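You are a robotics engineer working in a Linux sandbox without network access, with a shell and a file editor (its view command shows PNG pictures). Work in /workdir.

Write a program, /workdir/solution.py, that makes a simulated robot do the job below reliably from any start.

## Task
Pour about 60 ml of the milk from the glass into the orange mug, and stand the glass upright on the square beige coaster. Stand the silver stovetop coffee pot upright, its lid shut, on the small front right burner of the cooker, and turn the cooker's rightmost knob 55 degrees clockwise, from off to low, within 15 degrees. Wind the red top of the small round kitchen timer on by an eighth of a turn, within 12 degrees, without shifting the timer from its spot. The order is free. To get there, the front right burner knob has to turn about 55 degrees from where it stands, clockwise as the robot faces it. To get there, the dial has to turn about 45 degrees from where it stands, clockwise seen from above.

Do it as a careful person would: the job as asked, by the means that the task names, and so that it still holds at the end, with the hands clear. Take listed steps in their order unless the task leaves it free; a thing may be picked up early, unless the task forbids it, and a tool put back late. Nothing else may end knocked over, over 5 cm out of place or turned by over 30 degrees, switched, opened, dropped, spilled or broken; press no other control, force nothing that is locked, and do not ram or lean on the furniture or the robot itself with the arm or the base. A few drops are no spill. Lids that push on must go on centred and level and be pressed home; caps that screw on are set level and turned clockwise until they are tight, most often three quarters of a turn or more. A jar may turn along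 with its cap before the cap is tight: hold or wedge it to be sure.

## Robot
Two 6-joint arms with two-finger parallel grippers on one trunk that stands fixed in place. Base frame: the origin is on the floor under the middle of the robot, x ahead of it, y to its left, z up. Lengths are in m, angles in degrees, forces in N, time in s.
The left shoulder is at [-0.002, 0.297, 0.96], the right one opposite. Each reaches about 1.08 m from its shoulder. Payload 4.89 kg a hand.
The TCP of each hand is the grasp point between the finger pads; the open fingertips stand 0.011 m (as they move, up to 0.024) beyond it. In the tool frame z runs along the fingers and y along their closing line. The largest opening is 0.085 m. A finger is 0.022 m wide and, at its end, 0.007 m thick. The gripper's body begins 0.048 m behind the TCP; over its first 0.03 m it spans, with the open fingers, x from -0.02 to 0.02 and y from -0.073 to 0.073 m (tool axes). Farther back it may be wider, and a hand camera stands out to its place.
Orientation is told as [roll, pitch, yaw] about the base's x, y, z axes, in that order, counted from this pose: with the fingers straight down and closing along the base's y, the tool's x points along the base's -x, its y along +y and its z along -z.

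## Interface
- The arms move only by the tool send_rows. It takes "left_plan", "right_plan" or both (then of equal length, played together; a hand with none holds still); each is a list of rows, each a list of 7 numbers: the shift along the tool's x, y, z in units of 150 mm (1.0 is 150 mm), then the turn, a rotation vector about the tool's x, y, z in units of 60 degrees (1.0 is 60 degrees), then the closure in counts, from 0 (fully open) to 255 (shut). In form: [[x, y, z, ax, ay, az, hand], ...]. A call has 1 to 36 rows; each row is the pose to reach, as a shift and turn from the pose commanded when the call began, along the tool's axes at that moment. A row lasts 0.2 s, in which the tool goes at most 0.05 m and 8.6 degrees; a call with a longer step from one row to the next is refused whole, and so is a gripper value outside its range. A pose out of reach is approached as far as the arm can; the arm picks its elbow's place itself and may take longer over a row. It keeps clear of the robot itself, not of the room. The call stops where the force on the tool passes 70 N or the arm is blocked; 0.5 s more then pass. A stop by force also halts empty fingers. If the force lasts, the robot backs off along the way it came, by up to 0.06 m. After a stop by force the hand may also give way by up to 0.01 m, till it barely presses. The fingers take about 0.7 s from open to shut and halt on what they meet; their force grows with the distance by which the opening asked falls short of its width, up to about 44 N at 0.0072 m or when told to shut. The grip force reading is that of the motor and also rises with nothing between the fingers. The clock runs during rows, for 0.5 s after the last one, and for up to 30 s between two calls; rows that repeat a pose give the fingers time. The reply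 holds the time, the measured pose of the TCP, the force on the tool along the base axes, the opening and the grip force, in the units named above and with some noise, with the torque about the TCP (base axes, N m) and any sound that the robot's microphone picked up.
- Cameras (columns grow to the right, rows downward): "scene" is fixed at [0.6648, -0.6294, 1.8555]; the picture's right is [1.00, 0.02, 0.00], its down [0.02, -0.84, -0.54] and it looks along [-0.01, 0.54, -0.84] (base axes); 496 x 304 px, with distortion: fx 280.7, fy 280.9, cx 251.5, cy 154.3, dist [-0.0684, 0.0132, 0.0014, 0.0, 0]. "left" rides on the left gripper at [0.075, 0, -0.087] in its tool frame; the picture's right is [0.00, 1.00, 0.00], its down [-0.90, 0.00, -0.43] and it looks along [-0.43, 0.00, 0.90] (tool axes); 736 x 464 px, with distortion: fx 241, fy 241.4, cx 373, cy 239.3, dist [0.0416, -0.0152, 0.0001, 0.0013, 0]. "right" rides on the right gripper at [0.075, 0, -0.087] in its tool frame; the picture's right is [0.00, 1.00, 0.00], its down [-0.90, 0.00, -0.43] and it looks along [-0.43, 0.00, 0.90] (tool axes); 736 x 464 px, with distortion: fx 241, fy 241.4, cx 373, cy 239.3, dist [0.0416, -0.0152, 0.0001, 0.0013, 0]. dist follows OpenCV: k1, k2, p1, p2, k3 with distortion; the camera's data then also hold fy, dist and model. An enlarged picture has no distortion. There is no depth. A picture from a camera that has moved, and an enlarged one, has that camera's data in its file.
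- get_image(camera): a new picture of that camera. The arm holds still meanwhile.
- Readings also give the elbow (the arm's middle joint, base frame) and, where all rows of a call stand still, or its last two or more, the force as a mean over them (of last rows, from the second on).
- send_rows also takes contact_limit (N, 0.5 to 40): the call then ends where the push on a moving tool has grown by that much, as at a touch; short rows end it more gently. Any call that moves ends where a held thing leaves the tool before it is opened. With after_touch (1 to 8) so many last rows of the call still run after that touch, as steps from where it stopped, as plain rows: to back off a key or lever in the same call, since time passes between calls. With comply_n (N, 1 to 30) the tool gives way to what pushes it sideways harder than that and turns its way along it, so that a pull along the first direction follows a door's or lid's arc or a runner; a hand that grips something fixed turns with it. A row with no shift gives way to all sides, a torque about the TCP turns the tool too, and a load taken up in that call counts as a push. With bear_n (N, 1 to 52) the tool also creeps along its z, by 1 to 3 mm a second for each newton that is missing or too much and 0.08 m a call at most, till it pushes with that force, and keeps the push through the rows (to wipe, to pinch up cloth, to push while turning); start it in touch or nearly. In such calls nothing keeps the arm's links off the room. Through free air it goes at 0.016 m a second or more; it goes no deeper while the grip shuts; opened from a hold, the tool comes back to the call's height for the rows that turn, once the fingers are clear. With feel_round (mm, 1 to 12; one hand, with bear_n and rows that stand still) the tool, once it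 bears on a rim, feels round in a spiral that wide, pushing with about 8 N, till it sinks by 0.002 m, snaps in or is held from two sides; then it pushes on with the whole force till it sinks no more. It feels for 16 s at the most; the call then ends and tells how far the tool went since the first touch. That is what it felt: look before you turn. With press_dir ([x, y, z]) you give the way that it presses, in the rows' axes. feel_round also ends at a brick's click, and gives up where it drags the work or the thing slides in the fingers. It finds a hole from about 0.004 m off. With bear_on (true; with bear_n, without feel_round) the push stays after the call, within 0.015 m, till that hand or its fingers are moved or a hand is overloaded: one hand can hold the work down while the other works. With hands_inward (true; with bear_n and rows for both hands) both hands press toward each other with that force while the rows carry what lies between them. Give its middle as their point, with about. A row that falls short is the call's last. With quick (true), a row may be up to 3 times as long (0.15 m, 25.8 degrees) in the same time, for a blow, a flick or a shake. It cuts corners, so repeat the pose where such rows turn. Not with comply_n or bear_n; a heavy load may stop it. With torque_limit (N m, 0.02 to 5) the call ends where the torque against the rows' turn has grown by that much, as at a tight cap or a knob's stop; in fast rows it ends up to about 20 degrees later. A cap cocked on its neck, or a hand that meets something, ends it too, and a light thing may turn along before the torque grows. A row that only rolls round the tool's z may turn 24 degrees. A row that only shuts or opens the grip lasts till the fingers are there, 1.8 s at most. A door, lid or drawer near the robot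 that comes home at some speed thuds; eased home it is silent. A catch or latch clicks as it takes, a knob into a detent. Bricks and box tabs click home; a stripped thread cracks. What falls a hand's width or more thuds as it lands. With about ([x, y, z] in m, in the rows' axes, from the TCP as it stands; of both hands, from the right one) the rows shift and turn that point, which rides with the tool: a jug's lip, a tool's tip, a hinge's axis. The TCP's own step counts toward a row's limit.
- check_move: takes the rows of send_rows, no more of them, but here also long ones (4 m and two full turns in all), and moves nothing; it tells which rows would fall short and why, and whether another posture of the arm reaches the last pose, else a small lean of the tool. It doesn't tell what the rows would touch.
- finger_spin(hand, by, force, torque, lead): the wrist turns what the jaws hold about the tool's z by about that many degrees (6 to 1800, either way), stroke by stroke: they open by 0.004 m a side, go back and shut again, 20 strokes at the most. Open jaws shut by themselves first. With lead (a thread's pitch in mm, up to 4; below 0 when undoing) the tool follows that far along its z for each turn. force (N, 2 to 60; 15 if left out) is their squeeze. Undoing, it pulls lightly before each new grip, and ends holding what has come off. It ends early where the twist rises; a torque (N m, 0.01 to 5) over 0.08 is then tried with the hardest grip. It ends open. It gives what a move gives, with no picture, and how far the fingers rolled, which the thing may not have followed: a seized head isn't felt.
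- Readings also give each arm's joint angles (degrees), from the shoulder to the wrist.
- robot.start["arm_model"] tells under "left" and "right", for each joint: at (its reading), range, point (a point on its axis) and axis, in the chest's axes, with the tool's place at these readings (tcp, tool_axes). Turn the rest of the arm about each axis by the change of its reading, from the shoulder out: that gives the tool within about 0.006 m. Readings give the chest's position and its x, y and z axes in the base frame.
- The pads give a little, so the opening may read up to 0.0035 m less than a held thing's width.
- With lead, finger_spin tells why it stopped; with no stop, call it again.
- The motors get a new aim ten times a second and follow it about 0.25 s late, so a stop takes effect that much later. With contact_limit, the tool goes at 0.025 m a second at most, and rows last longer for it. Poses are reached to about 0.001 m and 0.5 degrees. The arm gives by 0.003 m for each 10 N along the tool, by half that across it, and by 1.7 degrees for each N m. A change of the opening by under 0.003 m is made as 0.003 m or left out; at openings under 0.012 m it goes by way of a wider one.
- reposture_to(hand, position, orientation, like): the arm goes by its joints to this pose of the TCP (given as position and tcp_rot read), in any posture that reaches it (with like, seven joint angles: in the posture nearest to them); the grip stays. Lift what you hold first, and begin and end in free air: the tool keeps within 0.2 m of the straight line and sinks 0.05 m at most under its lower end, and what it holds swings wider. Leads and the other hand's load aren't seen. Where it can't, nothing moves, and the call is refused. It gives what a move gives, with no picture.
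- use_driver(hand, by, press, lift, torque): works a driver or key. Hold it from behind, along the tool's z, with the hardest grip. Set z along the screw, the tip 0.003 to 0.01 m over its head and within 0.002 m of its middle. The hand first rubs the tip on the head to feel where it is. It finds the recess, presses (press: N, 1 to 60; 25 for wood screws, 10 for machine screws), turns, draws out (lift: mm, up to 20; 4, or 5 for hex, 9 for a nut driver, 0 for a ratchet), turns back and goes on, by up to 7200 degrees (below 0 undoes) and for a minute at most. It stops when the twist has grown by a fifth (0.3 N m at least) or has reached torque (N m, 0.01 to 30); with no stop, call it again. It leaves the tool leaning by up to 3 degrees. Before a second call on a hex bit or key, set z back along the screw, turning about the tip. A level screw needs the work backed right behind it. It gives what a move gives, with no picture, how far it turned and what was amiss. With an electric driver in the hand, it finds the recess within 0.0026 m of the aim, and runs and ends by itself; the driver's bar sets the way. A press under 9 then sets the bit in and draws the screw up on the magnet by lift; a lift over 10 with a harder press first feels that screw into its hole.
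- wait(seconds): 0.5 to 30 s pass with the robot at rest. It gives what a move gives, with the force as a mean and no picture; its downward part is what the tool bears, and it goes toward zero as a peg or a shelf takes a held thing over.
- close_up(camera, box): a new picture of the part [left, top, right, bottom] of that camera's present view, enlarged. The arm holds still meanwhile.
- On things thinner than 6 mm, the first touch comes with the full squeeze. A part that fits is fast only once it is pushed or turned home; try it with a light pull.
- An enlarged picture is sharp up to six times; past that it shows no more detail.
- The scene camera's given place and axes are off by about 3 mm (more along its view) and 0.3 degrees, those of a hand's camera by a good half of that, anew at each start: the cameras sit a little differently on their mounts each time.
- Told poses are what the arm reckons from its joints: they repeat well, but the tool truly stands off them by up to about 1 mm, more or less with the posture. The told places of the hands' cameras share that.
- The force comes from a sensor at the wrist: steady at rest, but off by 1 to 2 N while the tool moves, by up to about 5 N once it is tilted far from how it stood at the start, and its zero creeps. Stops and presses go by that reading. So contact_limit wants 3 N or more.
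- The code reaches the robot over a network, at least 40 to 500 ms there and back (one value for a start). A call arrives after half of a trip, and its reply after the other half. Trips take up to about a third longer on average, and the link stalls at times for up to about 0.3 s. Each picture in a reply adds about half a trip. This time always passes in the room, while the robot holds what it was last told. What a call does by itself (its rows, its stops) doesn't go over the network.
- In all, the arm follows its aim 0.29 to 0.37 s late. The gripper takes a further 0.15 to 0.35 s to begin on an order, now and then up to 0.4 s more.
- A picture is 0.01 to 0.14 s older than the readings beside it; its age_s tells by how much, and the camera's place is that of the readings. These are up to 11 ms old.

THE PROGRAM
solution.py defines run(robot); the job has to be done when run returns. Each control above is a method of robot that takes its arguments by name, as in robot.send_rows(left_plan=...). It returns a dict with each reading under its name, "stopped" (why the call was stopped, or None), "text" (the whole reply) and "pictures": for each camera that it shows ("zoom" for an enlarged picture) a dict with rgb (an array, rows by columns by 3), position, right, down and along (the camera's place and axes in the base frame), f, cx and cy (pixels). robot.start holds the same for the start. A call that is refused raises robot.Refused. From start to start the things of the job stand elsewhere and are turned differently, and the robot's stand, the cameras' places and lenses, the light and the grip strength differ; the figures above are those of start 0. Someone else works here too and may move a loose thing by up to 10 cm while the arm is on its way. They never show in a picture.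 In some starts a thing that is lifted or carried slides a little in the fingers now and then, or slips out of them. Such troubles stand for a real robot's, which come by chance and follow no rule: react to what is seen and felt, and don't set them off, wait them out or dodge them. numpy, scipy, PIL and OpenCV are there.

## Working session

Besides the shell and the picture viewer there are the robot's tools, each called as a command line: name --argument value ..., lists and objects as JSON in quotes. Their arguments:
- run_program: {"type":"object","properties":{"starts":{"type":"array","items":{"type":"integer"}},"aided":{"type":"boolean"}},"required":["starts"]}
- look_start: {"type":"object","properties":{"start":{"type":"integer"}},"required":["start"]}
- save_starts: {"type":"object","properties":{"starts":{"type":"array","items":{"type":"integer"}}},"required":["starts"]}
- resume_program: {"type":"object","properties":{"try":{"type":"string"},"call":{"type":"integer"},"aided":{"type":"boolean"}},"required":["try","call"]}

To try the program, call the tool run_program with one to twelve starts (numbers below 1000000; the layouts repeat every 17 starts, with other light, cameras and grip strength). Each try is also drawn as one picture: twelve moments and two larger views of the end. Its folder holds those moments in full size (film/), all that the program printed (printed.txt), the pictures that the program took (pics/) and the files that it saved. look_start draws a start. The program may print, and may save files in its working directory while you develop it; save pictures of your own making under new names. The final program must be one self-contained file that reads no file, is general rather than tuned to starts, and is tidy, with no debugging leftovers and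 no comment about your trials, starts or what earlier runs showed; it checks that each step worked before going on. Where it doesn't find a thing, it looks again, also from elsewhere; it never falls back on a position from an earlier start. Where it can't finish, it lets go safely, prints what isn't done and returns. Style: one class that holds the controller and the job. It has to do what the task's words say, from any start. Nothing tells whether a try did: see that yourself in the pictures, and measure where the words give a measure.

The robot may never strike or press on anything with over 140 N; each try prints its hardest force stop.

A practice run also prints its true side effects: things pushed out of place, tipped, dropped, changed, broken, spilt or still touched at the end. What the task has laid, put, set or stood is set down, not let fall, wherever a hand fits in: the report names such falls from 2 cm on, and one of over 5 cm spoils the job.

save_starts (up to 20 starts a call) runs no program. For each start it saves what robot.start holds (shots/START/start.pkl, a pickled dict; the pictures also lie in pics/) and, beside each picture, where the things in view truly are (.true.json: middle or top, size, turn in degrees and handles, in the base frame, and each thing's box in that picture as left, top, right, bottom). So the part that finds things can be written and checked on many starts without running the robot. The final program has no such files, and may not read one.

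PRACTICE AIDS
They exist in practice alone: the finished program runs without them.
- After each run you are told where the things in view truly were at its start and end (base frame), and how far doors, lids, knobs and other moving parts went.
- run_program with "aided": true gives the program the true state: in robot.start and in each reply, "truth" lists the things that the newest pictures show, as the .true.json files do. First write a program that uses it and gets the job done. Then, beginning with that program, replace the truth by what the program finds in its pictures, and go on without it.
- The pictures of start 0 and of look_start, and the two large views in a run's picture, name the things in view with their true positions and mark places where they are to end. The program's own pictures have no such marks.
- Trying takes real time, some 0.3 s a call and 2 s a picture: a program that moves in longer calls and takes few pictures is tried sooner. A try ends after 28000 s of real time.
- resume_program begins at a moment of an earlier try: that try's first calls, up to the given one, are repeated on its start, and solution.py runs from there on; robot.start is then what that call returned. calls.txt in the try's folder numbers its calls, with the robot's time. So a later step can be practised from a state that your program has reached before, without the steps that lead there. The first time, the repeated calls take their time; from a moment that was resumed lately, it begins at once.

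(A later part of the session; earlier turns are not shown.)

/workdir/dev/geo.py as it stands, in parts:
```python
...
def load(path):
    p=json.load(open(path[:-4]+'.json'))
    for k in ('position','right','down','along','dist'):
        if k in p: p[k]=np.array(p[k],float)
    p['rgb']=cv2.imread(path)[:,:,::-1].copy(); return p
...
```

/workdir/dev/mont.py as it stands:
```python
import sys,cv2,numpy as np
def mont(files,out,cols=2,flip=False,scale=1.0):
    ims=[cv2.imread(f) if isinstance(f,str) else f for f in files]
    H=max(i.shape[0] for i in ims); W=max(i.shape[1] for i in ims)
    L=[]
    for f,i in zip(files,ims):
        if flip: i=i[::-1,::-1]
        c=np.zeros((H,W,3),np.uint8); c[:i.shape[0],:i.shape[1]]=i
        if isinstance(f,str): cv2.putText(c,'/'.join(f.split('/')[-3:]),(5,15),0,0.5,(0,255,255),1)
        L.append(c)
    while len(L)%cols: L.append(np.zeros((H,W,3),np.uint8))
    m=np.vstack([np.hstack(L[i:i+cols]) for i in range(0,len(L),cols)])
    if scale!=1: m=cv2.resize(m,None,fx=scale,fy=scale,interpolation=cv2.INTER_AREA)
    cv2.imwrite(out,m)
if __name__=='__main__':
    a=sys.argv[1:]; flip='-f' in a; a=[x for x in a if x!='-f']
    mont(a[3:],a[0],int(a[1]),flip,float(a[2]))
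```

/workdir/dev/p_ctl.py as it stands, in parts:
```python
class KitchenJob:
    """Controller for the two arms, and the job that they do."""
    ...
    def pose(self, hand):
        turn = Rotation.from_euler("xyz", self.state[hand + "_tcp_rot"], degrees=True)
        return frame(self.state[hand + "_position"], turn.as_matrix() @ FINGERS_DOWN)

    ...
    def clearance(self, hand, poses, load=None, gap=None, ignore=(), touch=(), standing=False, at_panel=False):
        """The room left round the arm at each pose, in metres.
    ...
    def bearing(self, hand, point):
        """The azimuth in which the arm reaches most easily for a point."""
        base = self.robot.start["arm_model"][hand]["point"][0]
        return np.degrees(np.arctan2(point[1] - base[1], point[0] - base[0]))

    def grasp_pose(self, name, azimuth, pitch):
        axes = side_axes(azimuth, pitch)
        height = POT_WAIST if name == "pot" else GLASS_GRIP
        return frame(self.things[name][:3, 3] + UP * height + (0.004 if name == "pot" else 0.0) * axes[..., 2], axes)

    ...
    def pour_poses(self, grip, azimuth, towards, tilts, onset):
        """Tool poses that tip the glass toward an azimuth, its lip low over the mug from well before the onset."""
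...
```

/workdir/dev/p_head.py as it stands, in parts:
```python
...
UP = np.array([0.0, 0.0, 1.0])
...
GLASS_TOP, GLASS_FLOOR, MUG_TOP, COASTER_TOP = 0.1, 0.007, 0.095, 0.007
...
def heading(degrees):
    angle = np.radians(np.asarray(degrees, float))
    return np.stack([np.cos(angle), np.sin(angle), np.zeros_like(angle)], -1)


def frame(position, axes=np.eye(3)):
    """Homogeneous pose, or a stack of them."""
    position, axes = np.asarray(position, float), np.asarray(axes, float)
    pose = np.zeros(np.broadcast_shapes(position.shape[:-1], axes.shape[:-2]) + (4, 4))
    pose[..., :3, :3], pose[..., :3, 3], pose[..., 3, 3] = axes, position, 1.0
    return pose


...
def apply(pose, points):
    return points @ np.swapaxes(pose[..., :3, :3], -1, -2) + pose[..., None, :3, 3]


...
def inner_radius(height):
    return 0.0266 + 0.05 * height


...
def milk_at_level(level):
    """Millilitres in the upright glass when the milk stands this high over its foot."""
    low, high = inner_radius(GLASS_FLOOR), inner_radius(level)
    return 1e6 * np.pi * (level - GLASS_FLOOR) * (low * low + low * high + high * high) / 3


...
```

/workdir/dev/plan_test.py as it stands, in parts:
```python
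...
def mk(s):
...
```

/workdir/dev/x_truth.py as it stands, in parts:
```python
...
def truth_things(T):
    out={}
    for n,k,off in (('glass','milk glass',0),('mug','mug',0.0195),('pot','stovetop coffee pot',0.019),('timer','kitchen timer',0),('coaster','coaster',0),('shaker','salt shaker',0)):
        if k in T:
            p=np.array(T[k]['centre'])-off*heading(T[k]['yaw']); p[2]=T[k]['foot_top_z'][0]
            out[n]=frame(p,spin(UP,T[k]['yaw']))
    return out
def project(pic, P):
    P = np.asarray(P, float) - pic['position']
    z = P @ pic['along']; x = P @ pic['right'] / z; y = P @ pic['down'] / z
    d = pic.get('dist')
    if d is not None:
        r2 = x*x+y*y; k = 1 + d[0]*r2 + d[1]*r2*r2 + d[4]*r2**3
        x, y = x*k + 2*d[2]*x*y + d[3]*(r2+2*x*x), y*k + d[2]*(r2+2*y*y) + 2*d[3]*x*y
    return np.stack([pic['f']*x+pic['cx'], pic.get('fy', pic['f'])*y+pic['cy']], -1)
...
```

View /tmp/m.png

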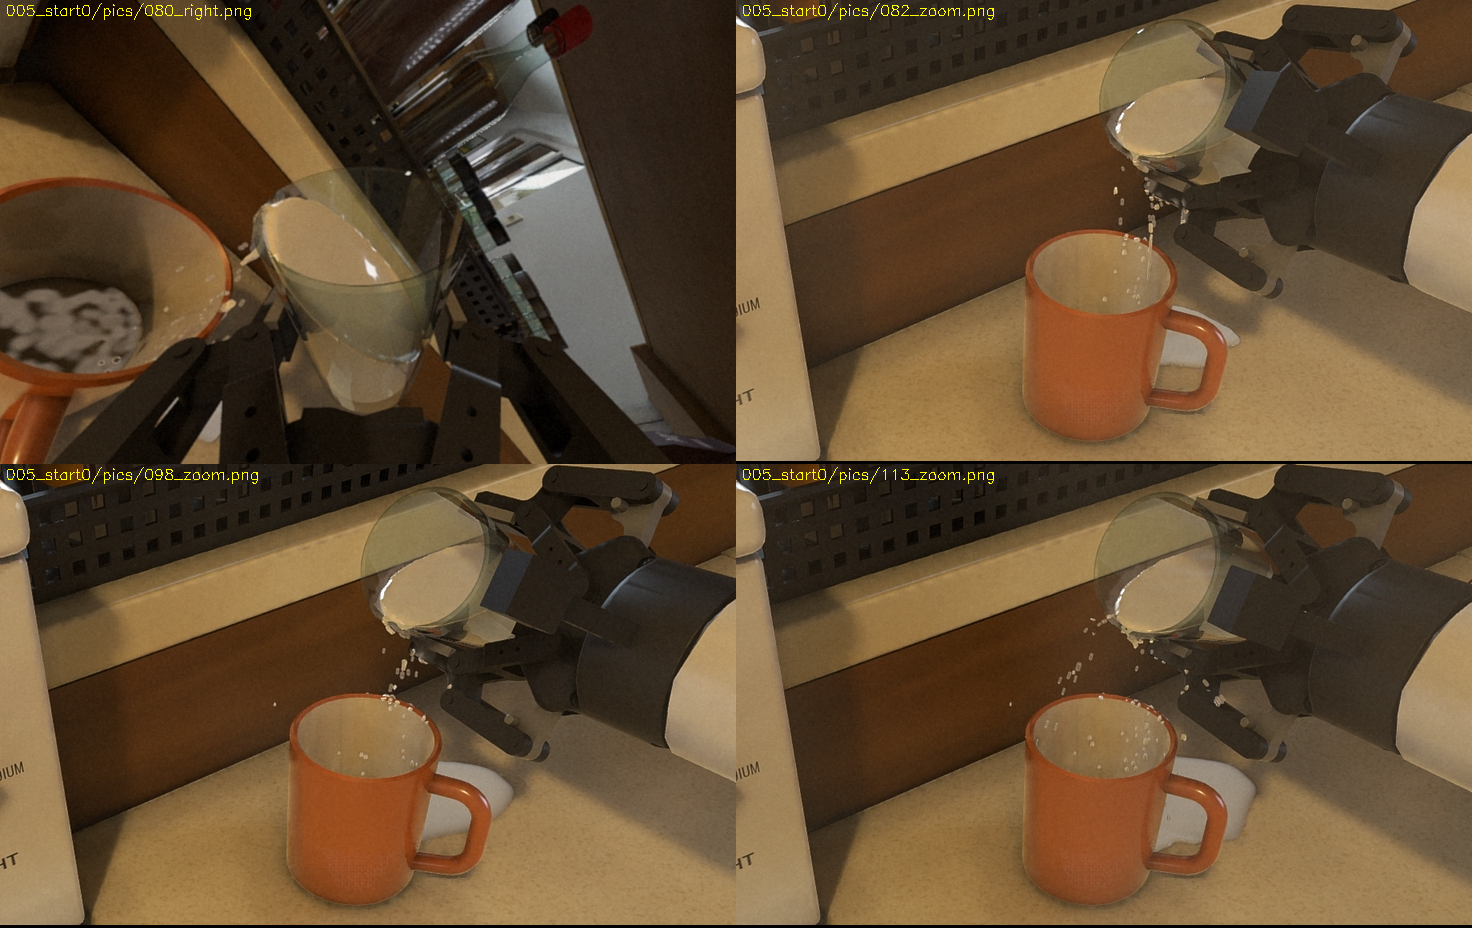

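```bash
cd /workdir; cat > /tmp/t1.py <<'E'
exec(open('dev/plan_test.py').read().split("if __name__")[0])
np.set_printoptions(precision=3,suppress=True,linewidth=200)
j=mk(0); print(j.robot.start['arm_model']['right']['range'], j.robot.start['arm_model']['left']['range'])
for s in range(17):
    j=mk(s); pot=j.things.pop('pot'); m=j.things['mug'][:3,3]
    print('---',s,'mug',m[:2],'bx',j.burner[:2],'glass',j.things['glass'][:2,3])
    for side,pitch in ((True,5),(True,14),(False,30)):
        j.state['right_joint angles'][5]=-90 if side else 90
        g=j.grasp_pose('glass',0.,pitch); grip=np.linalg.inv(g)@j.things['glass']
        easy=j.bearing('right',m); out=[]
        for gam in (0,20,-20,40,-40,60,-60,90,-90):
            best=(-1,0)
            tilts=np.array([0,20,35,47,55,62,70.])
            for by in np.arange(-90,91,10.):
                P,lift=j.pour_poses(grip,easy+by,easy+by+gam,tilts,47)
                r=j.clearance('right',P,load=('glass',grip),ignore=['mug']).min()
                if min(r,0.02)-1e-5*abs(by)>best[0]: best=(min(r,0.02)-1e-5*abs(by),by)
            out.append('%d:%3d@%3d'%(gam,1000*best[0],best[1]))
        print(side,pitch,' '.join(out))
E
python3 /tmp/t1.py
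```

```text
[[-170.0, 170.0], [-95.0, 112.0], [0.0, 0.0], [2.0, 164.0], [-66.0, 273.0], [-170.0, 170.0], [-175.0, 175.0]] [[-170.0, 170.0], [-95.0, 112.0], [0.0, 0.0], [2.0, 164.0], [-66.0, 273.0], [-170.0, 170.0], [-175.0, 175.0]]
--- 0 mug [ 0.974 -0.065] bx [0.645 0.28 ] glass [ 0.96  -0.265]
True 5 0:-12@ 50 20: -9@-50 -20: -8@ 40 40: -8@ 10 -40: -8@-20 60: -8@  0 -60: -8@  0 90: 20@  0 -90: 20@  0
True 14 0:-11@-50 20: -8@-50 -20: -8@ 30 40: -8@ 30 -40: -8@ 20 60: -8@  0 -60: -8@  0 90: 19@-10 -90: 19@ 10
False 30 0:-18@  0 20: -8@  0 -20: -8@  0 40: 19@ 30 -40: 19@-40 60: 19@ 30 -60: 12@-40 90:  8@ 10 -90:  4@-20
--- 1 mug [0.819 0.042] bx [0.595 0.33 ] glass [ 0.727 -0.095]
True 5 0: -8@  0 20: -8@-20 -20: -8@  0 40: -8@ 20 -40: -8@  0 60: 20@  0 -60: 20@  0 90: 20@  0 -90: 20@  0
True 14 0: -8@  0 20: -8@-20 -20: -8@  0 40: -8@-50 -40: -8@ 10 60: 20@  0 -60: 19@-10 90: 20@  0 -90: 20@  0
False 30 0: -4@  0 20: 19@ 30 -20: 19@-40 40: 19@ 20 -40: 19@-40 60: 19@ 20 -60: 19@-40 90: 19@ 30 -90: 19@-40
--- 2 mug [ 0.725 -0.208] bx [0.595 0.28 ] glass [ 0.869 -0.367]
True 5 0: -8@-40 20:  1@ 20 -20: -1@-40 40: 20@  0 -40: 12@-40 60: 20@  0 -60: 19@ 10 90: 20@  0 -90: 20@  0
True 14 0: -1@ 60 20: -7@ 30 -20: -7@  0 40: 17@ 20 -40: 15@-30 60: 20@  0 -60: 20@  0 90: 20@  0 -90: 20@  0
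False 30 0: 19@ 20 20: 19@ 20 -20: 19@ 20 40: 19@ 20 -40: 19@ 30 60: 19@ 20 -60: 19@ 30 90: 19@ 20 -90: 19@ 80
--- 3 mug [ 0.773 -0.157] bx [0.545 0.33 ] glass [ 0.624 -0.113]
True 5 0: -6@  0 20: -5@ 20 -20: -6@ 10 40: 19@ 10 -40: 18@-30 60: 20@  0 -60: 19@-10 90: 20@  0 -90: 20@  0
True 14 0: -7@  0 20: -7@ 10 -20: -8@ 10 40: 12@ 20 -40: 11@-40 60: 20@  0 -60: 20@  0 90: 20@  0 -90: 20@  0
False 30 0: 19@ 20 20: 19@ 20 -20: 19@ 30 40: 19@ 20 -40: 19@ 30 60: 19@ 20 -60: 19@ 30 90: 19@ 20 -90: 19@-40
--- 4 mug [ 0.656 -0.186] bx [0.645 0.33 ] glass [ 0.934 -0.18 ]
True 5 0: -5@-10 20:  5@ 10 -20:  3@-20 40: 20@  0 -40: 14@  0 60: 20@  0 -60: 17@ 20 90: 20@  0 -90: 19@-10
True 14 0: -5@ 60 20: -1@ 30 -20:  6@ 70 40: 19@ 10 -40:  2@ 70 60: 20@  0 -60: 12@-30 90: 20@  0 -90: 19@-10
False 30 0: 19@ 20 20: 19@ 10 -20: 19@ 70 40: 19@ 10 -40: 19@ 20 60: 19@ 10 -60: 19@ 30 90: 19@ 20 -90: 19@-40
--- 5 mug [ 0.86  -0.048] bx [0.595 0.23 ] glass [ 0.682 -0.489]
True 5 0: -8@  0 20: -8@-40 -20: -8@ 10 40: -8@ 20 -40: -8@  0 60: 20@  0 -60: 19@-10 90: 20@  0 -90: 20@  0
True 14 0: -8@ 60 20: -8@-20 -20: -8@  0 40: -8@-50 -40: -8@ 10 60: 20@  0 -60: 19@-10 90: 20@  0 -90: 20@  0
False 30 0:  6@ 10 20: 19@ 20 -20: 19@-40 40: 19@ 20 -40: 19@-40 60: 19@ 20 -60: 19@-40 90: 19@ 30 -90: 19@-40
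--- 6 mug [ 0.935 -0.052] bx [0.645 0.28 ] glass [ 0.903 -0.41 ]
True 5 0:-11@ 60 20: -9@-20 -20: -8@ 40 40: -8@ 10 -40: -8@-20 60:  8@ 10 -60:  5@-10 90: 20@  0 -90: 20@  0
True 14 0: -8@ 50 20: -8@-20 -20: -8@ 30 40: -8@-40 -40: -8@ 20 60: -8@  0 -60: -8@  0 90: 20@  0 -90: 20@  0
False 30 0: -8@  0 20:  2@ 50 -20:  0@-50 40: 19@ 30 -40: 19@-40 60: 19@ 30 -60: 19@-40 90: 19@ 30 -90: 11@-30
--- 7 mug [0.861 0.008] bx [0.645 0.33 ] glass [ 0.812 -0.161]
True 5 0: -8@  0 20: -8@-40 -20: -8@ 10 40: -8@ 10 -40: -8@-30 60: 20@  0 -60: 20@  0 90: 20@  0 -90: 20@  0
True 14 0: -8@  0 20: -8@-20 -20: -8@  0 40: -8@-50 -40: -8@ 20 60: 19@ 10 -60: 16@-20 90: 20@  0 -90: 20@  0
False 30 0: -8@  0 20: 19@ 30 -20: 19@-40 40: 19@ 20 -40: 19@-40 60: 19@ 30 -60: 19@-40 90: 19@ 30 -90: 19@-40
--- 8 mug [ 0.89  -0.046] bx [0.595 0.33 ] glass [ 0.801 -0.211]
True 5 0: -9@ 50 20: -8@-40 -20: -8@ 20 40: -8@ 10 -40: -8@-30 60: 20@  0 -60: 19@-10 90: 20@  0 -90: 20@  0
True 14 0: -8@ 50 20: -8@-50 -20: -8@ 30 40: -8@-50 -40: -8@ 20 60: 17@ 10 -60: 15@-20 90: 20@  0 -90: 20@  0
False 30 0: -8@  0 20: 19@ 30 -20: 19@-40 40: 19@ 30 -40: 19@-40 60: 19@ 30 -60: 19@-40 90: 17@ 20 -90: 19@-40
--- 9 mug [ 0.88  -0.016] bx [0.645 0.33 ] glass [ 0.689 -0.135]
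True 5 0: -9@ 50 20: -8@-40 -20: -8@ 30 40: -8@ 10 -40: -8@-30 60: 20@  0 -60: 20@  0 90: 20@  0 -90: 20@  0
True 14 0: -8@  0 20: -8@-20 -20: -8@  0 40: -8@-50 -40: -8@ 20 60: 16@ 10 -60: 11@-20 90: 20@  0 -90: 20@  0
False 30 0: -8@  0 20: 19@ 30 -20: 19@-40 40: 19@ 30 -40: 19@-40 60: 19@ 30 -60: 19@-40 90: 19@ 30 -90: 19@-40
--- 10 mug [0.737 0.025] bx [0.545 0.33 ] glass [ 0.722 -0.254]
True 5 0: -8@ 20 20: -5@  0 -20: -5@-10 40: 14@ 20 -40: 12@-30 60: 20@  0 -60: 19@-10 90: 20@  0 -90: 20@  0
True 14 0: -8@-10 20: -8@  0 -20: -8@-10 40:  5@ 30 -40:  3@-40 60: 20@  0 -60: 20@  0 90: 20@  0 -90: 20@  0
False 30 0: 19@ 20 20: 19@ 20 -20: 19@ 30 40: 19@ 20 -40: 19@ 30 60: 19@ 20 -60: 19@ 30 90: 19@ 20 -90: 19@-40
--- 11 mug [ 0.955 -0.181] bx [0.645 0.28 ] glass [ 0.742 -0.479]
True 5 0:-10@ 50 20: -8@-40 -20: -8@ 40 40: -8@ 10 -40: -8@-30 60: 20@  0 -60: 19@-10 90: 20@  0 -90: 20@  0
True 14 0: -8@ 50 20: -8@-20 -20: -8@  0 40: -8@-50 -40: -8@ 40 60:  5@ 10 -60:  0@-20 90: 20@  0 -90: 20@  0
False 30 0:-10@-10 20: 19@ 40 -20: 19@-50 40: 19@ 30 -40: 19@-40 60: 19@ 30 -60: 19@-40 90: 17@ 20 -90: 18@-40
--- 12 mug [ 0.885 -0.152] bx [0.595 0.33 ] glass [ 0.586 -0.434]
True 5 0: -9@-10 20: -8@  0 -20: -8@  0 40:  2@ 20 -40:  0@-20 60: 20@  0 -60: 20@  0 90: 20@  0 -90: 20@  0
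True 14 0: -8@ 60 20: -8@-20 -20: -8@ 20 40: -8@-50 -40: -8@  0 60: 20@  0 -60: 19@-10 90: 20@  0 -90: 20@  0
False 30 0:  3@-30 20: 19@ 20 -20: 19@-40 40: 19@ 20 -40: 19@-40 60: 19@ 20 -60: 19@-40 90: 19@ 30 -90: 19@-40
--- 13 mug [ 0.971 -0.085] bx [0.645 0.28 ] glass [ 0.937 -0.307]
True 5 0:-12@ 40 20: -9@-40 -20: -8@ 30 40: -8@ 10 -40: -8@-20 60: -8@  0 -60: -8@  0 90: 20@  0 -90: 20@  0
True 14 0:-10@ 40 20: -8@-20 -20: -8@ 10 40: -8@-40 -40: -8@ 20 60: -8@  0 -60: -8@  0 90: 19@-10 -90: 20@  0
False 30 0:-17@-10 20: -8@  0 -20: -8@  0 40: 19@ 30 -40: 19@-40 60: 19@ 30 -60: 19@-40 90:  9@ 10 -90: 11@-30
--- 14 mug [ 0.843 -0.046] bx [0.595 0.28 ] glass [ 0.807 -0.203]
True 5 0: -8@ 10 20: -8@  0 -20: -8@  0 40:  2@ 20 -40: -1@-20 60: 20@  0 -60: 20@  0 90: 20@  0 -90: 20@  0
True 14 0: -8@ 60 20: -8@  0 -20: -8@ 20 40: -8@-10 -40: -8@  0 60: 20@  0 -60: 19@-10 90: 20@  0 -90: 20@  0
False 30 0: 16@ 20 20: 19@ 20 -20: 19@-40 40: 19@ 20 -40: 19@-40 60: 19@ 20 -60: 19@-40 90: 19@ 30 -90: 19@-40
--- 15 mug [0.783 0.03 ] bx [0.595 0.33 ] glass [ 0.928 -0.212]
True 5 0: -8@  0 20: -8@-10 -20: -8@  0 40:  6@ 20 -40:  4@-20 60: 20@  0 -60: 19@-10 90: 20@  0 -90: 20@  0
True 14 0: -8@-20 20: -8@  0 -20: -8@  0 40: -7@ 20 -40: -8@-10 60: 20@  0 -60: 20@  0 90: 20@  0 -90: 20@  0
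False 30 0: 19@ 30 20: 19@ 20 -20: 19@-40 40: 19@ 20 -40: 19@ 30 60: 19@ 20 -60: 19@ 30 90: 19@ 30 -90: 19@-50
--- 16 mug [ 0.886 -0.079] bx [0.645 0.28 ] glass [ 0.755 -0.182]
True 5 0: -8@  0 20: -8@-20 -20: -8@  0 40: -8@ 20 -40: -8@  0 60: 19@ 10 -60: 20@  0 90: 20@  0 -90: 20@  0
True 14 0: -8@  0 20: -8@-20 -20: -8@  0 40: -8@-50 -40: -8@ 10 60: 20@  0 -60: 19@-10 90: 20@  0 -90: 20@  0
False 30 0: -8@  0 20: 19@ 30 -20: 19@-40 40: 19@ 20 -40: 19@-40 60: 19@ 20 -60: 19@-40 90: 19@ 30 -90: 19@-40
```

```bash
cd /workdir; python3 dev/mont.py /tmp/m.png 4 0.62 -f $(for s in 1 2 3 4 5 6 7 8 9 10 11 12; do echo runs/006_start$s/pics/009_zoom.png; done); python3 dev/mont.py /tmp/m2.png 3 0.8 -f $(for s in 1 2 3 4 5 6 7 8 9 10 11 12; do echo runs/006_start$s/pics/005_zoom.png; done)
```

```text
(no output)
```

View /tmp/m.png

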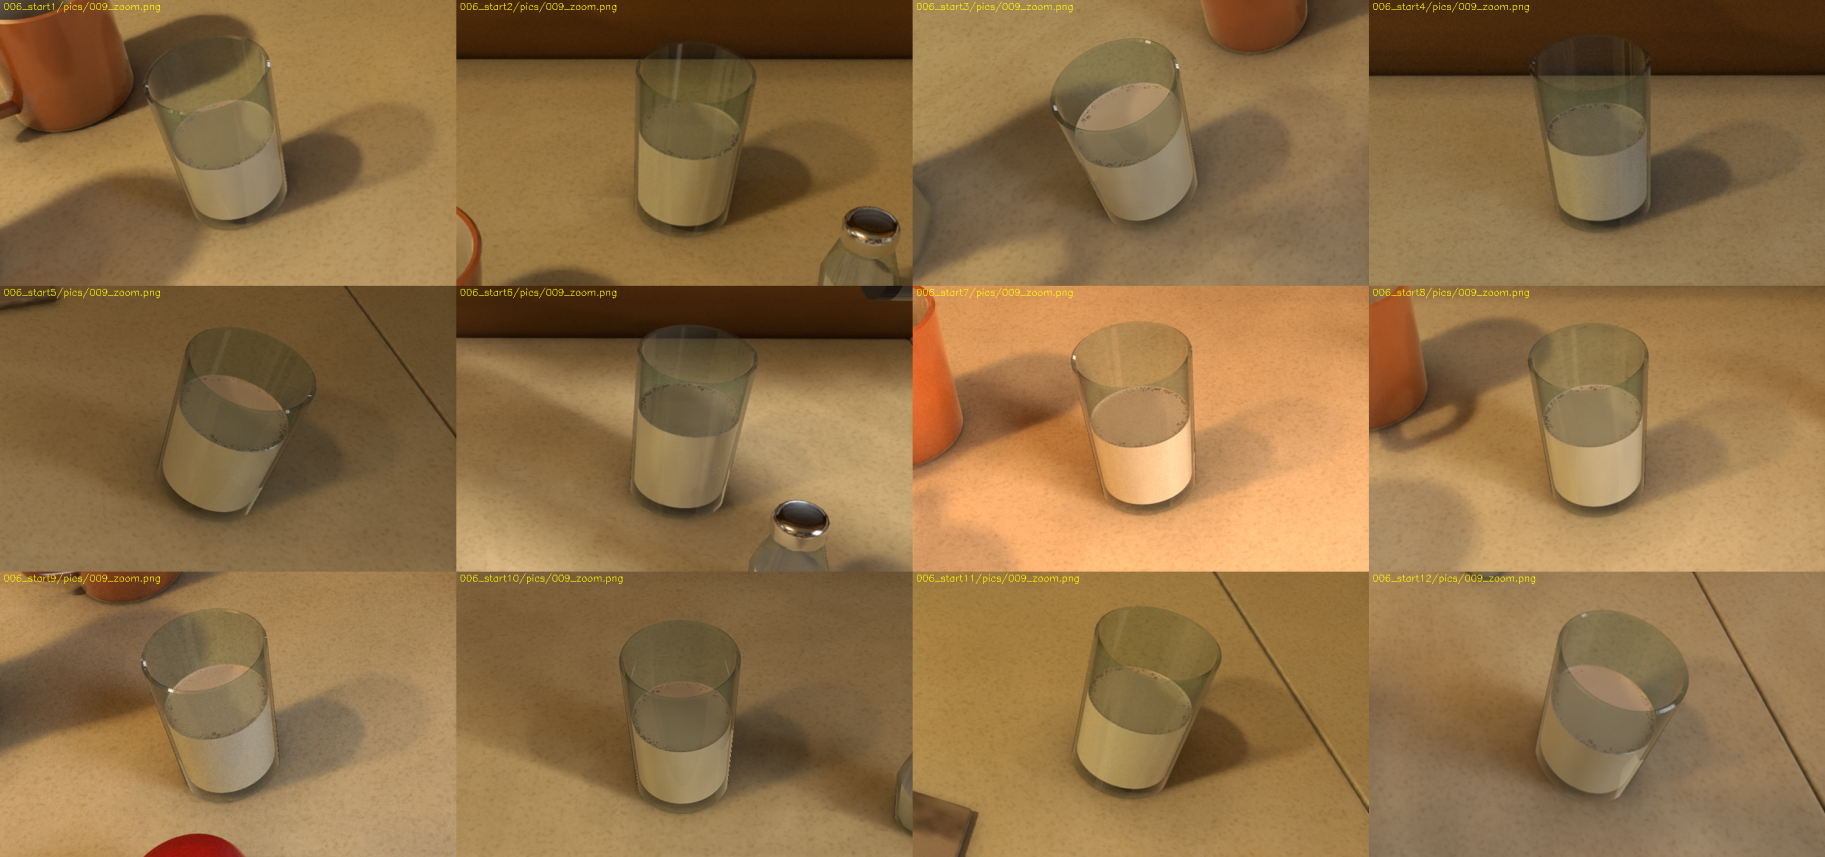

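View /tmp/m2.png

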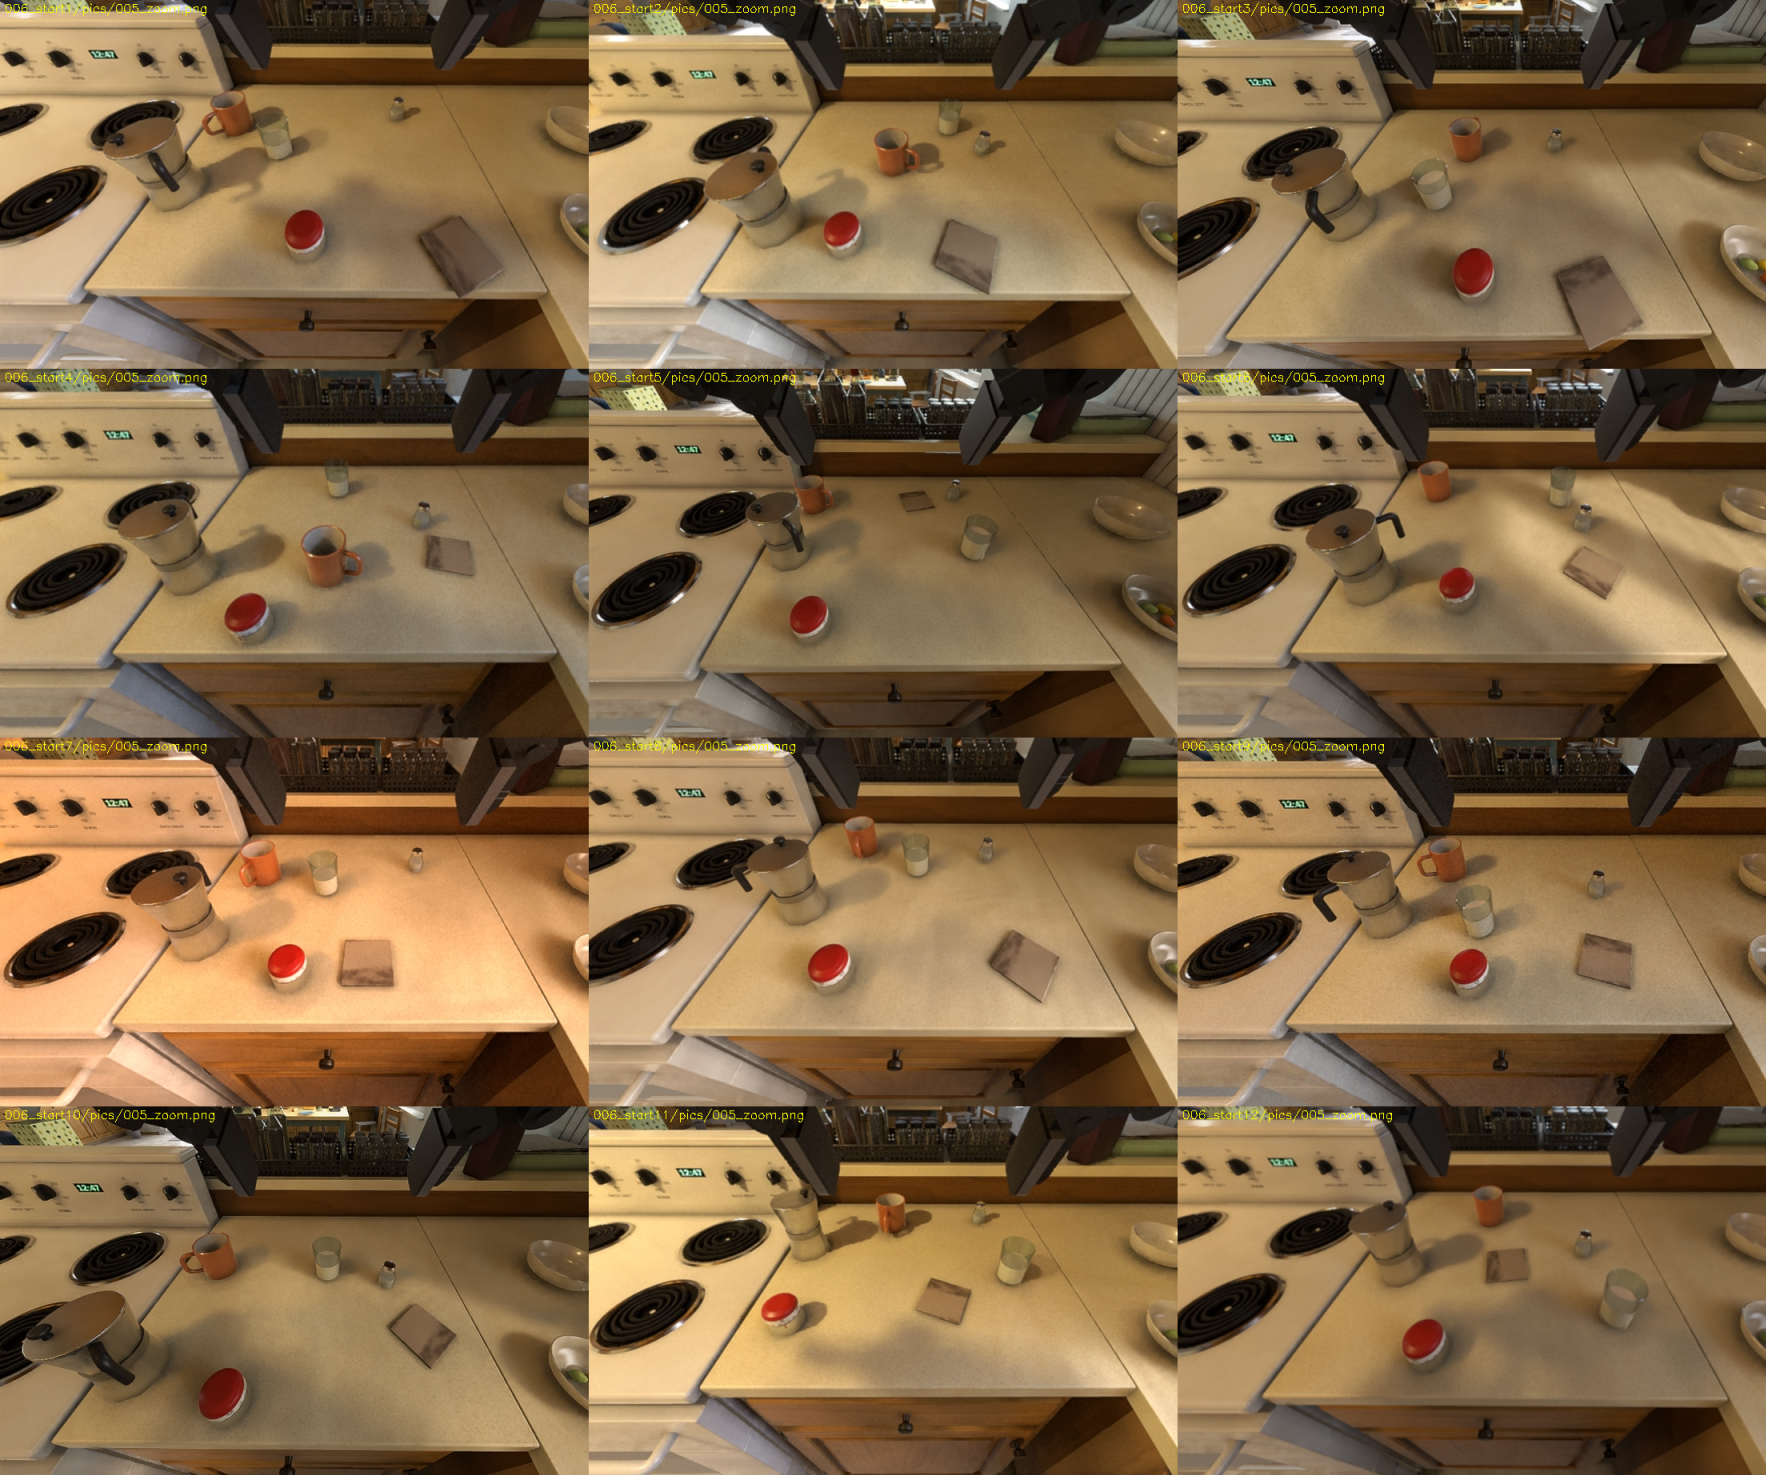

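```bash
cd /workdir; python3 dev/mont.py /tmp/m.png 4 0.62 -f $(for s in 1 4 5 7; do for k in 010 011 012 013; do echo runs/006_start$s/pics/${k}_zoom.png; done; done); ls runs/002_start0/pics runs/003_start0/pics | grep png | tr '\n' ' '
```

```text
000_left.png 000_right.png 000_scene.png 002_right.png 003_zoom.png 004_zoom.png 005_zoom.png 006_zoom.png 007_zoom.png 008_zoom.png 019_left.png 020_scene.png 000_left.png 000_right.png 000_scene.png 003_right.png 004_zoom.png 006_zoom.png 007_zoom.png 008_zoom.png 012_right.png 014_right.png 017_right.png 024_right.png 030_left.png 032_left.png 033_zoom.png 036_left.png 037_zoom.png 038_scene.png 039_zoom.png 041_right.png 043_scene.png 044_zoom.png 
```

View /tmp/m.png

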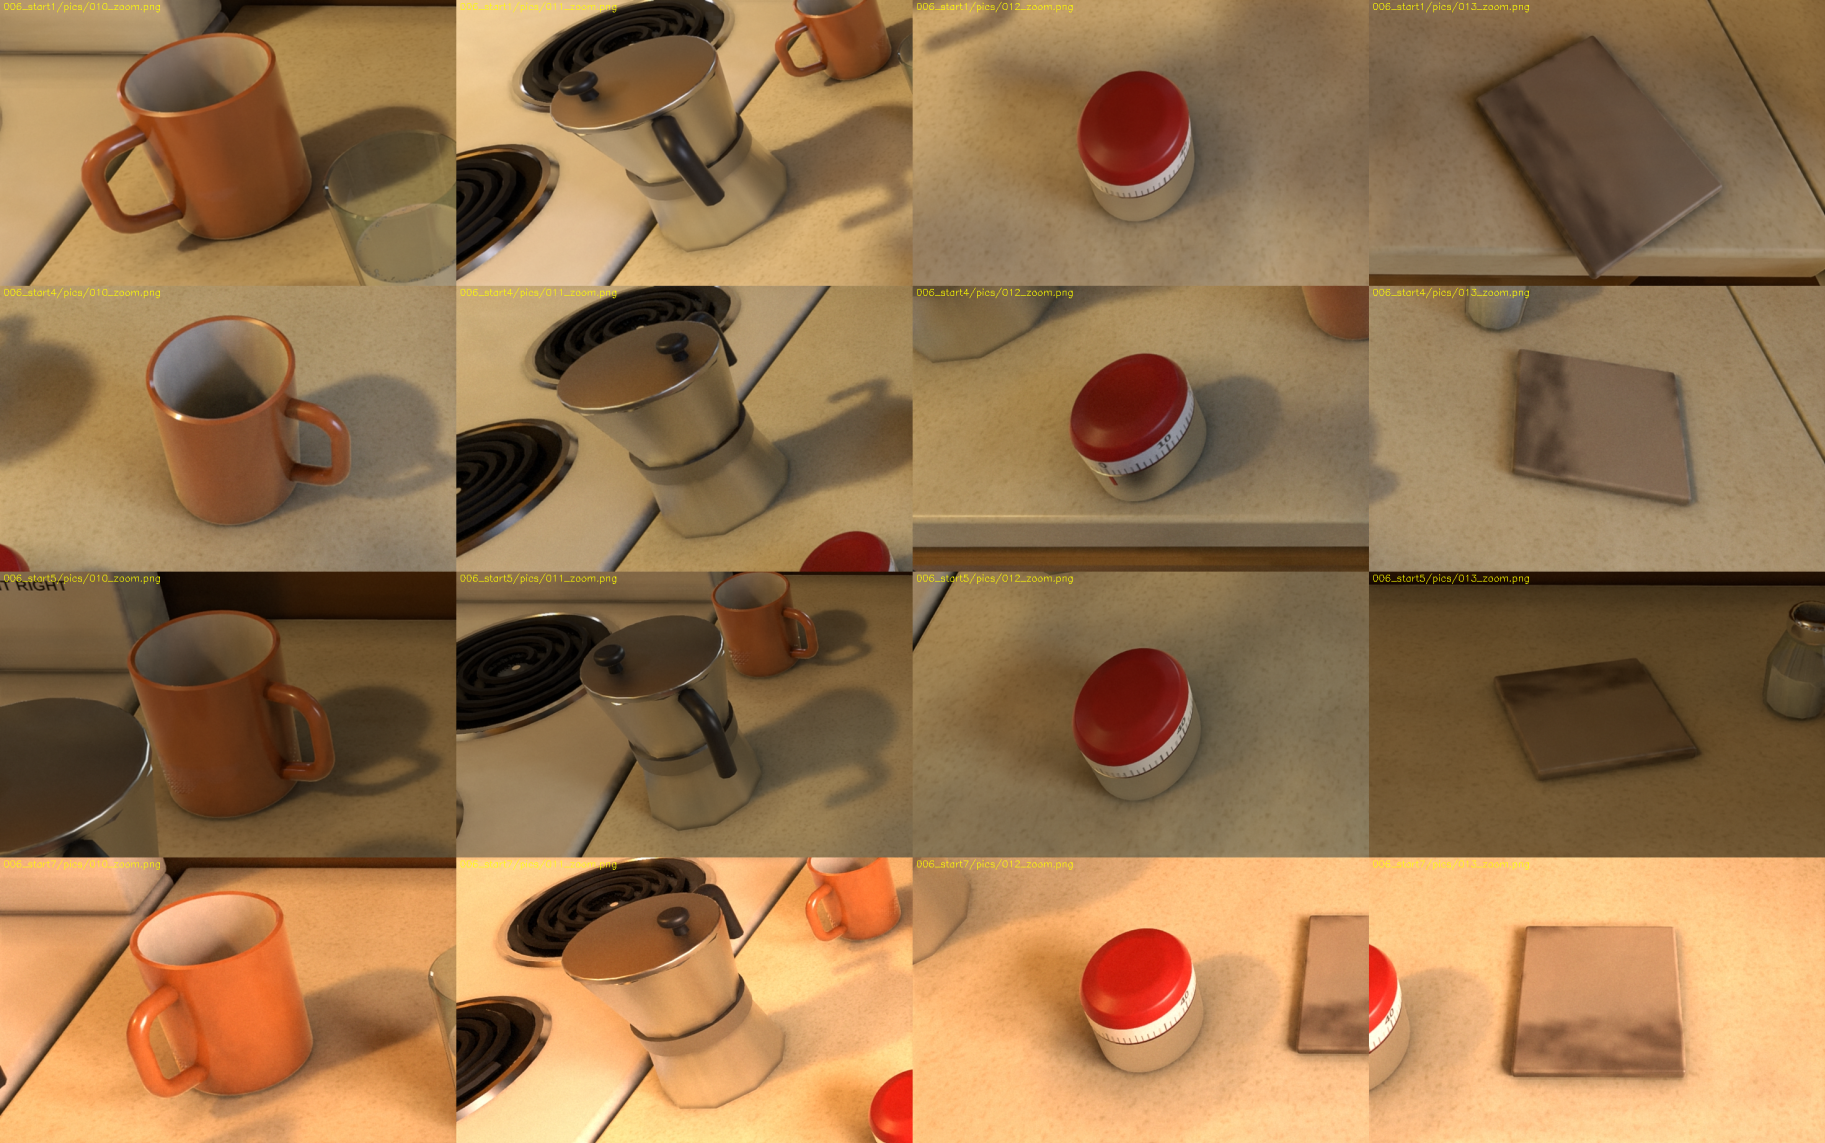

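```bash
cd /workdir; cat > /tmp/t2.py <<'E'
import sys,pickle; sys.path.insert(0,'dev')
from geo import load
exec(open('dev/plan_test.py').read().split("if __name__")[0])
exec(open('dev/x_truth.py').read().split('class Dev')[0])
from scipy.ndimage import gaussian_filter1d
def prof(pic,pose):
    eye=apply(np.linalg.inv(pose),pic['position'][None])[0]
    ring=heading(np.degrees(np.arctan2(eye[1],eye[0]))+np.linspace(-50,50,41))
    h=np.arange(-0.005,0.1,0.0002)
    pts=inner_radius(h)[:,None,None]*ring+h[:,None,None]*UP
    uv=project(pic,apply(pose,pts)).astype(np.float32)
    g=np.log(pic['rgb'].astype(np.float32).mean(2)+8)
    p=cv2.remap(g,uv[...,0],uv[...,1],cv2.INTER_LINEAR,borderMode=cv2.BORDER_REPLICATE)
    d=gaussian_filter1d(np.median(p,1),3,order=1)
    top=np.argmin(np.where((h>0.015)&(h<0.09),d,9)); bot=np.argmax(np.where(h<0.014,d,-9))
    return h[top],h[bot],d[top],d[bot],cv2.remap(pic['rgb'],uv[...,0],uv[...,1],cv2.INTER_LINEAR)[::-1,:,::-1]
ims=[]
for s in range(1,13):
    T=pickle.load(open(f'runs/006_start{s}/truth.pkl','rb'))['truth']
    r=prof(load(f'runs/006_start{s}/pics/009_zoom.png'),truth_things(T)['glass'])
    print(s,np.round(r[:4],4),round(milk_at_level(r[0]-r[1]+GLASS_FLOOR),1)); ims.append(r[4])
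for f,p in (('061',[0.96,-0.265,0.91]),('131',[0.733,-0.392,0.917])):
    r=prof(load(f'runs/005_start0/pics/{f}_zoom.png'),frame(p)); print(f,np.round(r[:4],4),round(milk_at_level(r[0]-r[1]+GLASS_FLOOR),1)); ims.append(r[4])
cv2.imwrite('/tmp/m.png',cv2.resize(np.hstack(ims),None,fx=2.5,fy=1.2))
E
python3 /tmp/t2.py
```

```text
1 [ 0.0564  0.0118 -0.0262  0.0771] 110.4
2 [ 0.0584  0.007  -0.0403  0.0462] 128.8
3 [ 0.069   0.0124 -0.0282  0.0452] 143.2
4 [ 0.0594  0.012  -0.031   0.0815] 117.9
5 [ 0.0628  0.0062 -0.0321  0.0805] 143.2
6 [ 0.0624  0.0086 -0.0314  0.0732] 135.4
7 [ 0.058   0.012  -0.0199  0.0797] 114.2
8 [ 0.06    0.0112 -0.0397  0.0838] 121.7
9 [ 0.0616  0.0118 -0.0223  0.0519] 124.5
10 [ 0.048   0.0002 -0.0463  0.0748] 119.0
11 [ 0.0598  0.0128 -0.0161  0.0804] 116.9
12 [ 0.0576  0.012  -0.0097  0.0326] 113.1
061 [ 0.09    0.0062 -0.0322  0.0525] 222.5
131 [ 0.0438  0.006  -0.0197  0.0729] 92.4
```

View /tmp/m.png

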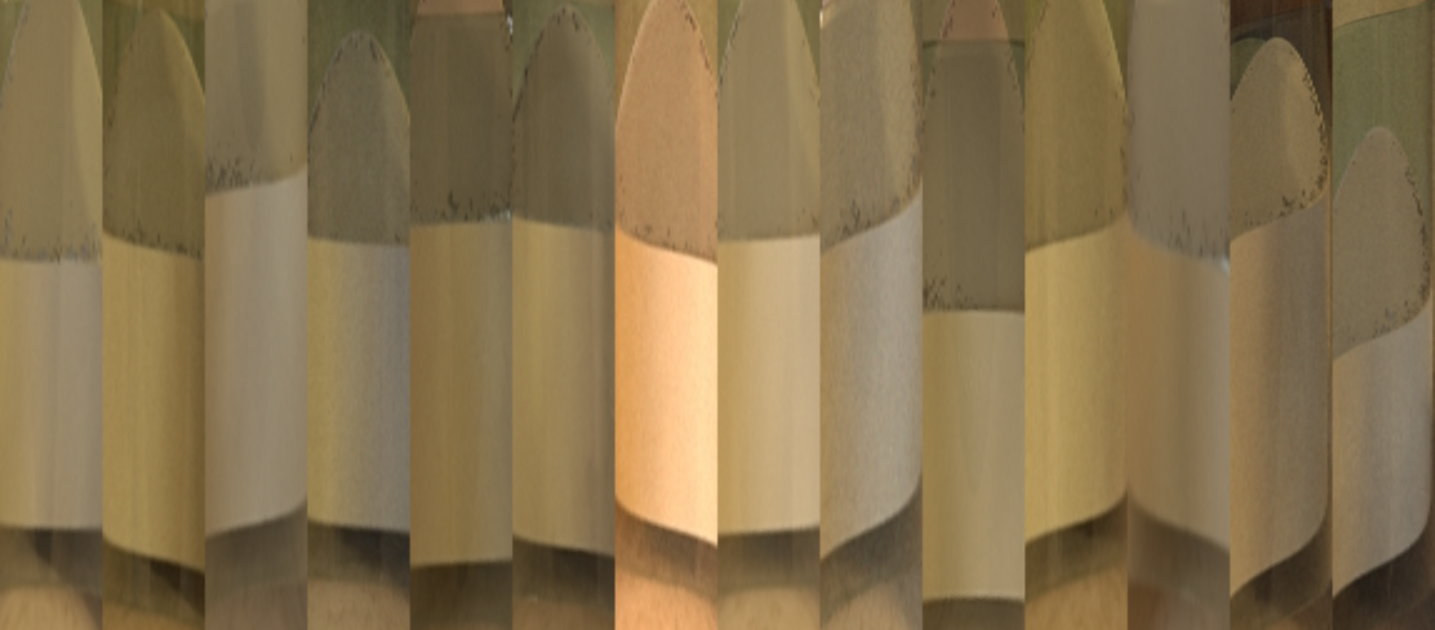

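```bash
cd /workdir; cat > /tmp/t3.py <<'E'
import sys,pickle; sys.path.insert(0,'dev')
from geo import load
from mont import mont
exec(open('dev/plan_test.py').read().split("if __name__")[0])
exec(open('dev/x_truth.py').read().split('class Dev')[0])
ims=[]
for s,h in ((0,'left'),(1,'right'),(7,'left'),(5,'right'),(10,'right'),(3,'left')):
    j=KitchenJob(types.SimpleNamespace(start=pickle.load(open(f'shots/{s}/start.pkl','rb'))))
    p=j.state['pictures'][h]; 
    if s==0: print({k:(v if k!='rgb' else v.shape) for k,v in p.items()})
    p={k:np.array(v) if isinstance(v,list) else v for k,v in p.items()}
    T=j.pose(h); print(np.round(apply(np.linalg.inv(T),p['position'][None]),4), np.round(T[:3,:3].T@p['along'],4),np.round(T[:3,:3].T@p['right'],4),p['f'],p['cx'],p['cy'])
    im=cv2.resize(np.clip(p['rgb'][250:420,200:550,::-1].astype(float)**0.7*6,0,255).astype(np.uint8),None,fx=2.6,fy=2.6,interpolation=cv2.INTER_CUBIC)
    for sy in (-1,1):
        for x in (-0.011,0.011):
            for y in (0.04255,0.04955):
                for z in (0.011,-0.0265):
                    u=(project(p,apply(T,np.array([[x,sy*y,z]])))[0]-[200,250]+0.5)*2.6-0.5
                    cv2.circle(im,(int(round(u[0])),int(round(u[1]))),1,(0,255,0),-1)
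    ims.append(im)
mont(ims,'/tmp/m.png',2)
E
python3 /tmp/t3.py
```

```text
{'position': array([0.2959, 0.1146, 1.3926]), 'right': array([-3.e-04,  1.e+00, -1.e-04]), 'down': array([9.022e-01, 3.000e-04, 4.314e-01]), 'along': array([ 4.314e-01,  1.000e-04, -9.022e-01]), 'f': 241.0, 'cx': 373.0, 'cy': 239.3, 'fy': 241.4, 'dist': array([ 0.0416, -0.0152,  0.0001,  0.0013,  0.    ]), 'model': 'radial', 'age_s': 0.136, 'rgb': (464, 736, 3)}
[[ 0.075   0.0003 -0.0868]] [-4.314e-01  1.000e-04  9.022e-01] [3.e-04 1.e+00 1.e-04] 241.0 373.0 239.3
[[ 0.0758  0.0007 -0.0869]] [-0.4323  0.0018  0.9017] [ 1.0e-04  1.0e+00 -1.9e-03] 241.0 373.0 239.3
[[ 0.0754  0.     -0.0868]] [-4.312e-01 -7.000e-04  9.023e-01] [-1.e-04  1.e+00  8.e-04] 241.0 373.0 239.3
[[ 0.0757  0.0001 -0.0871]] [-4.315e-01  1.000e-04  9.021e-01] [1.6e-03 1.0e+00 6.0e-04] 241.0 373.0 239.3
[[ 0.0755 -0.0008 -0.0874]] [-4.281e-01  5.000e-04  9.037e-01] [1.4e-03 1.0e+00 2.0e-04] 241.0 373.0 239.3
[[ 0.0752  0.0002 -0.0869]] [-4.311e-01 -4.000e-04  9.023e-01] [-1.e-04  1.e+00  4.e-04] 241.0 373.0 239.3
```

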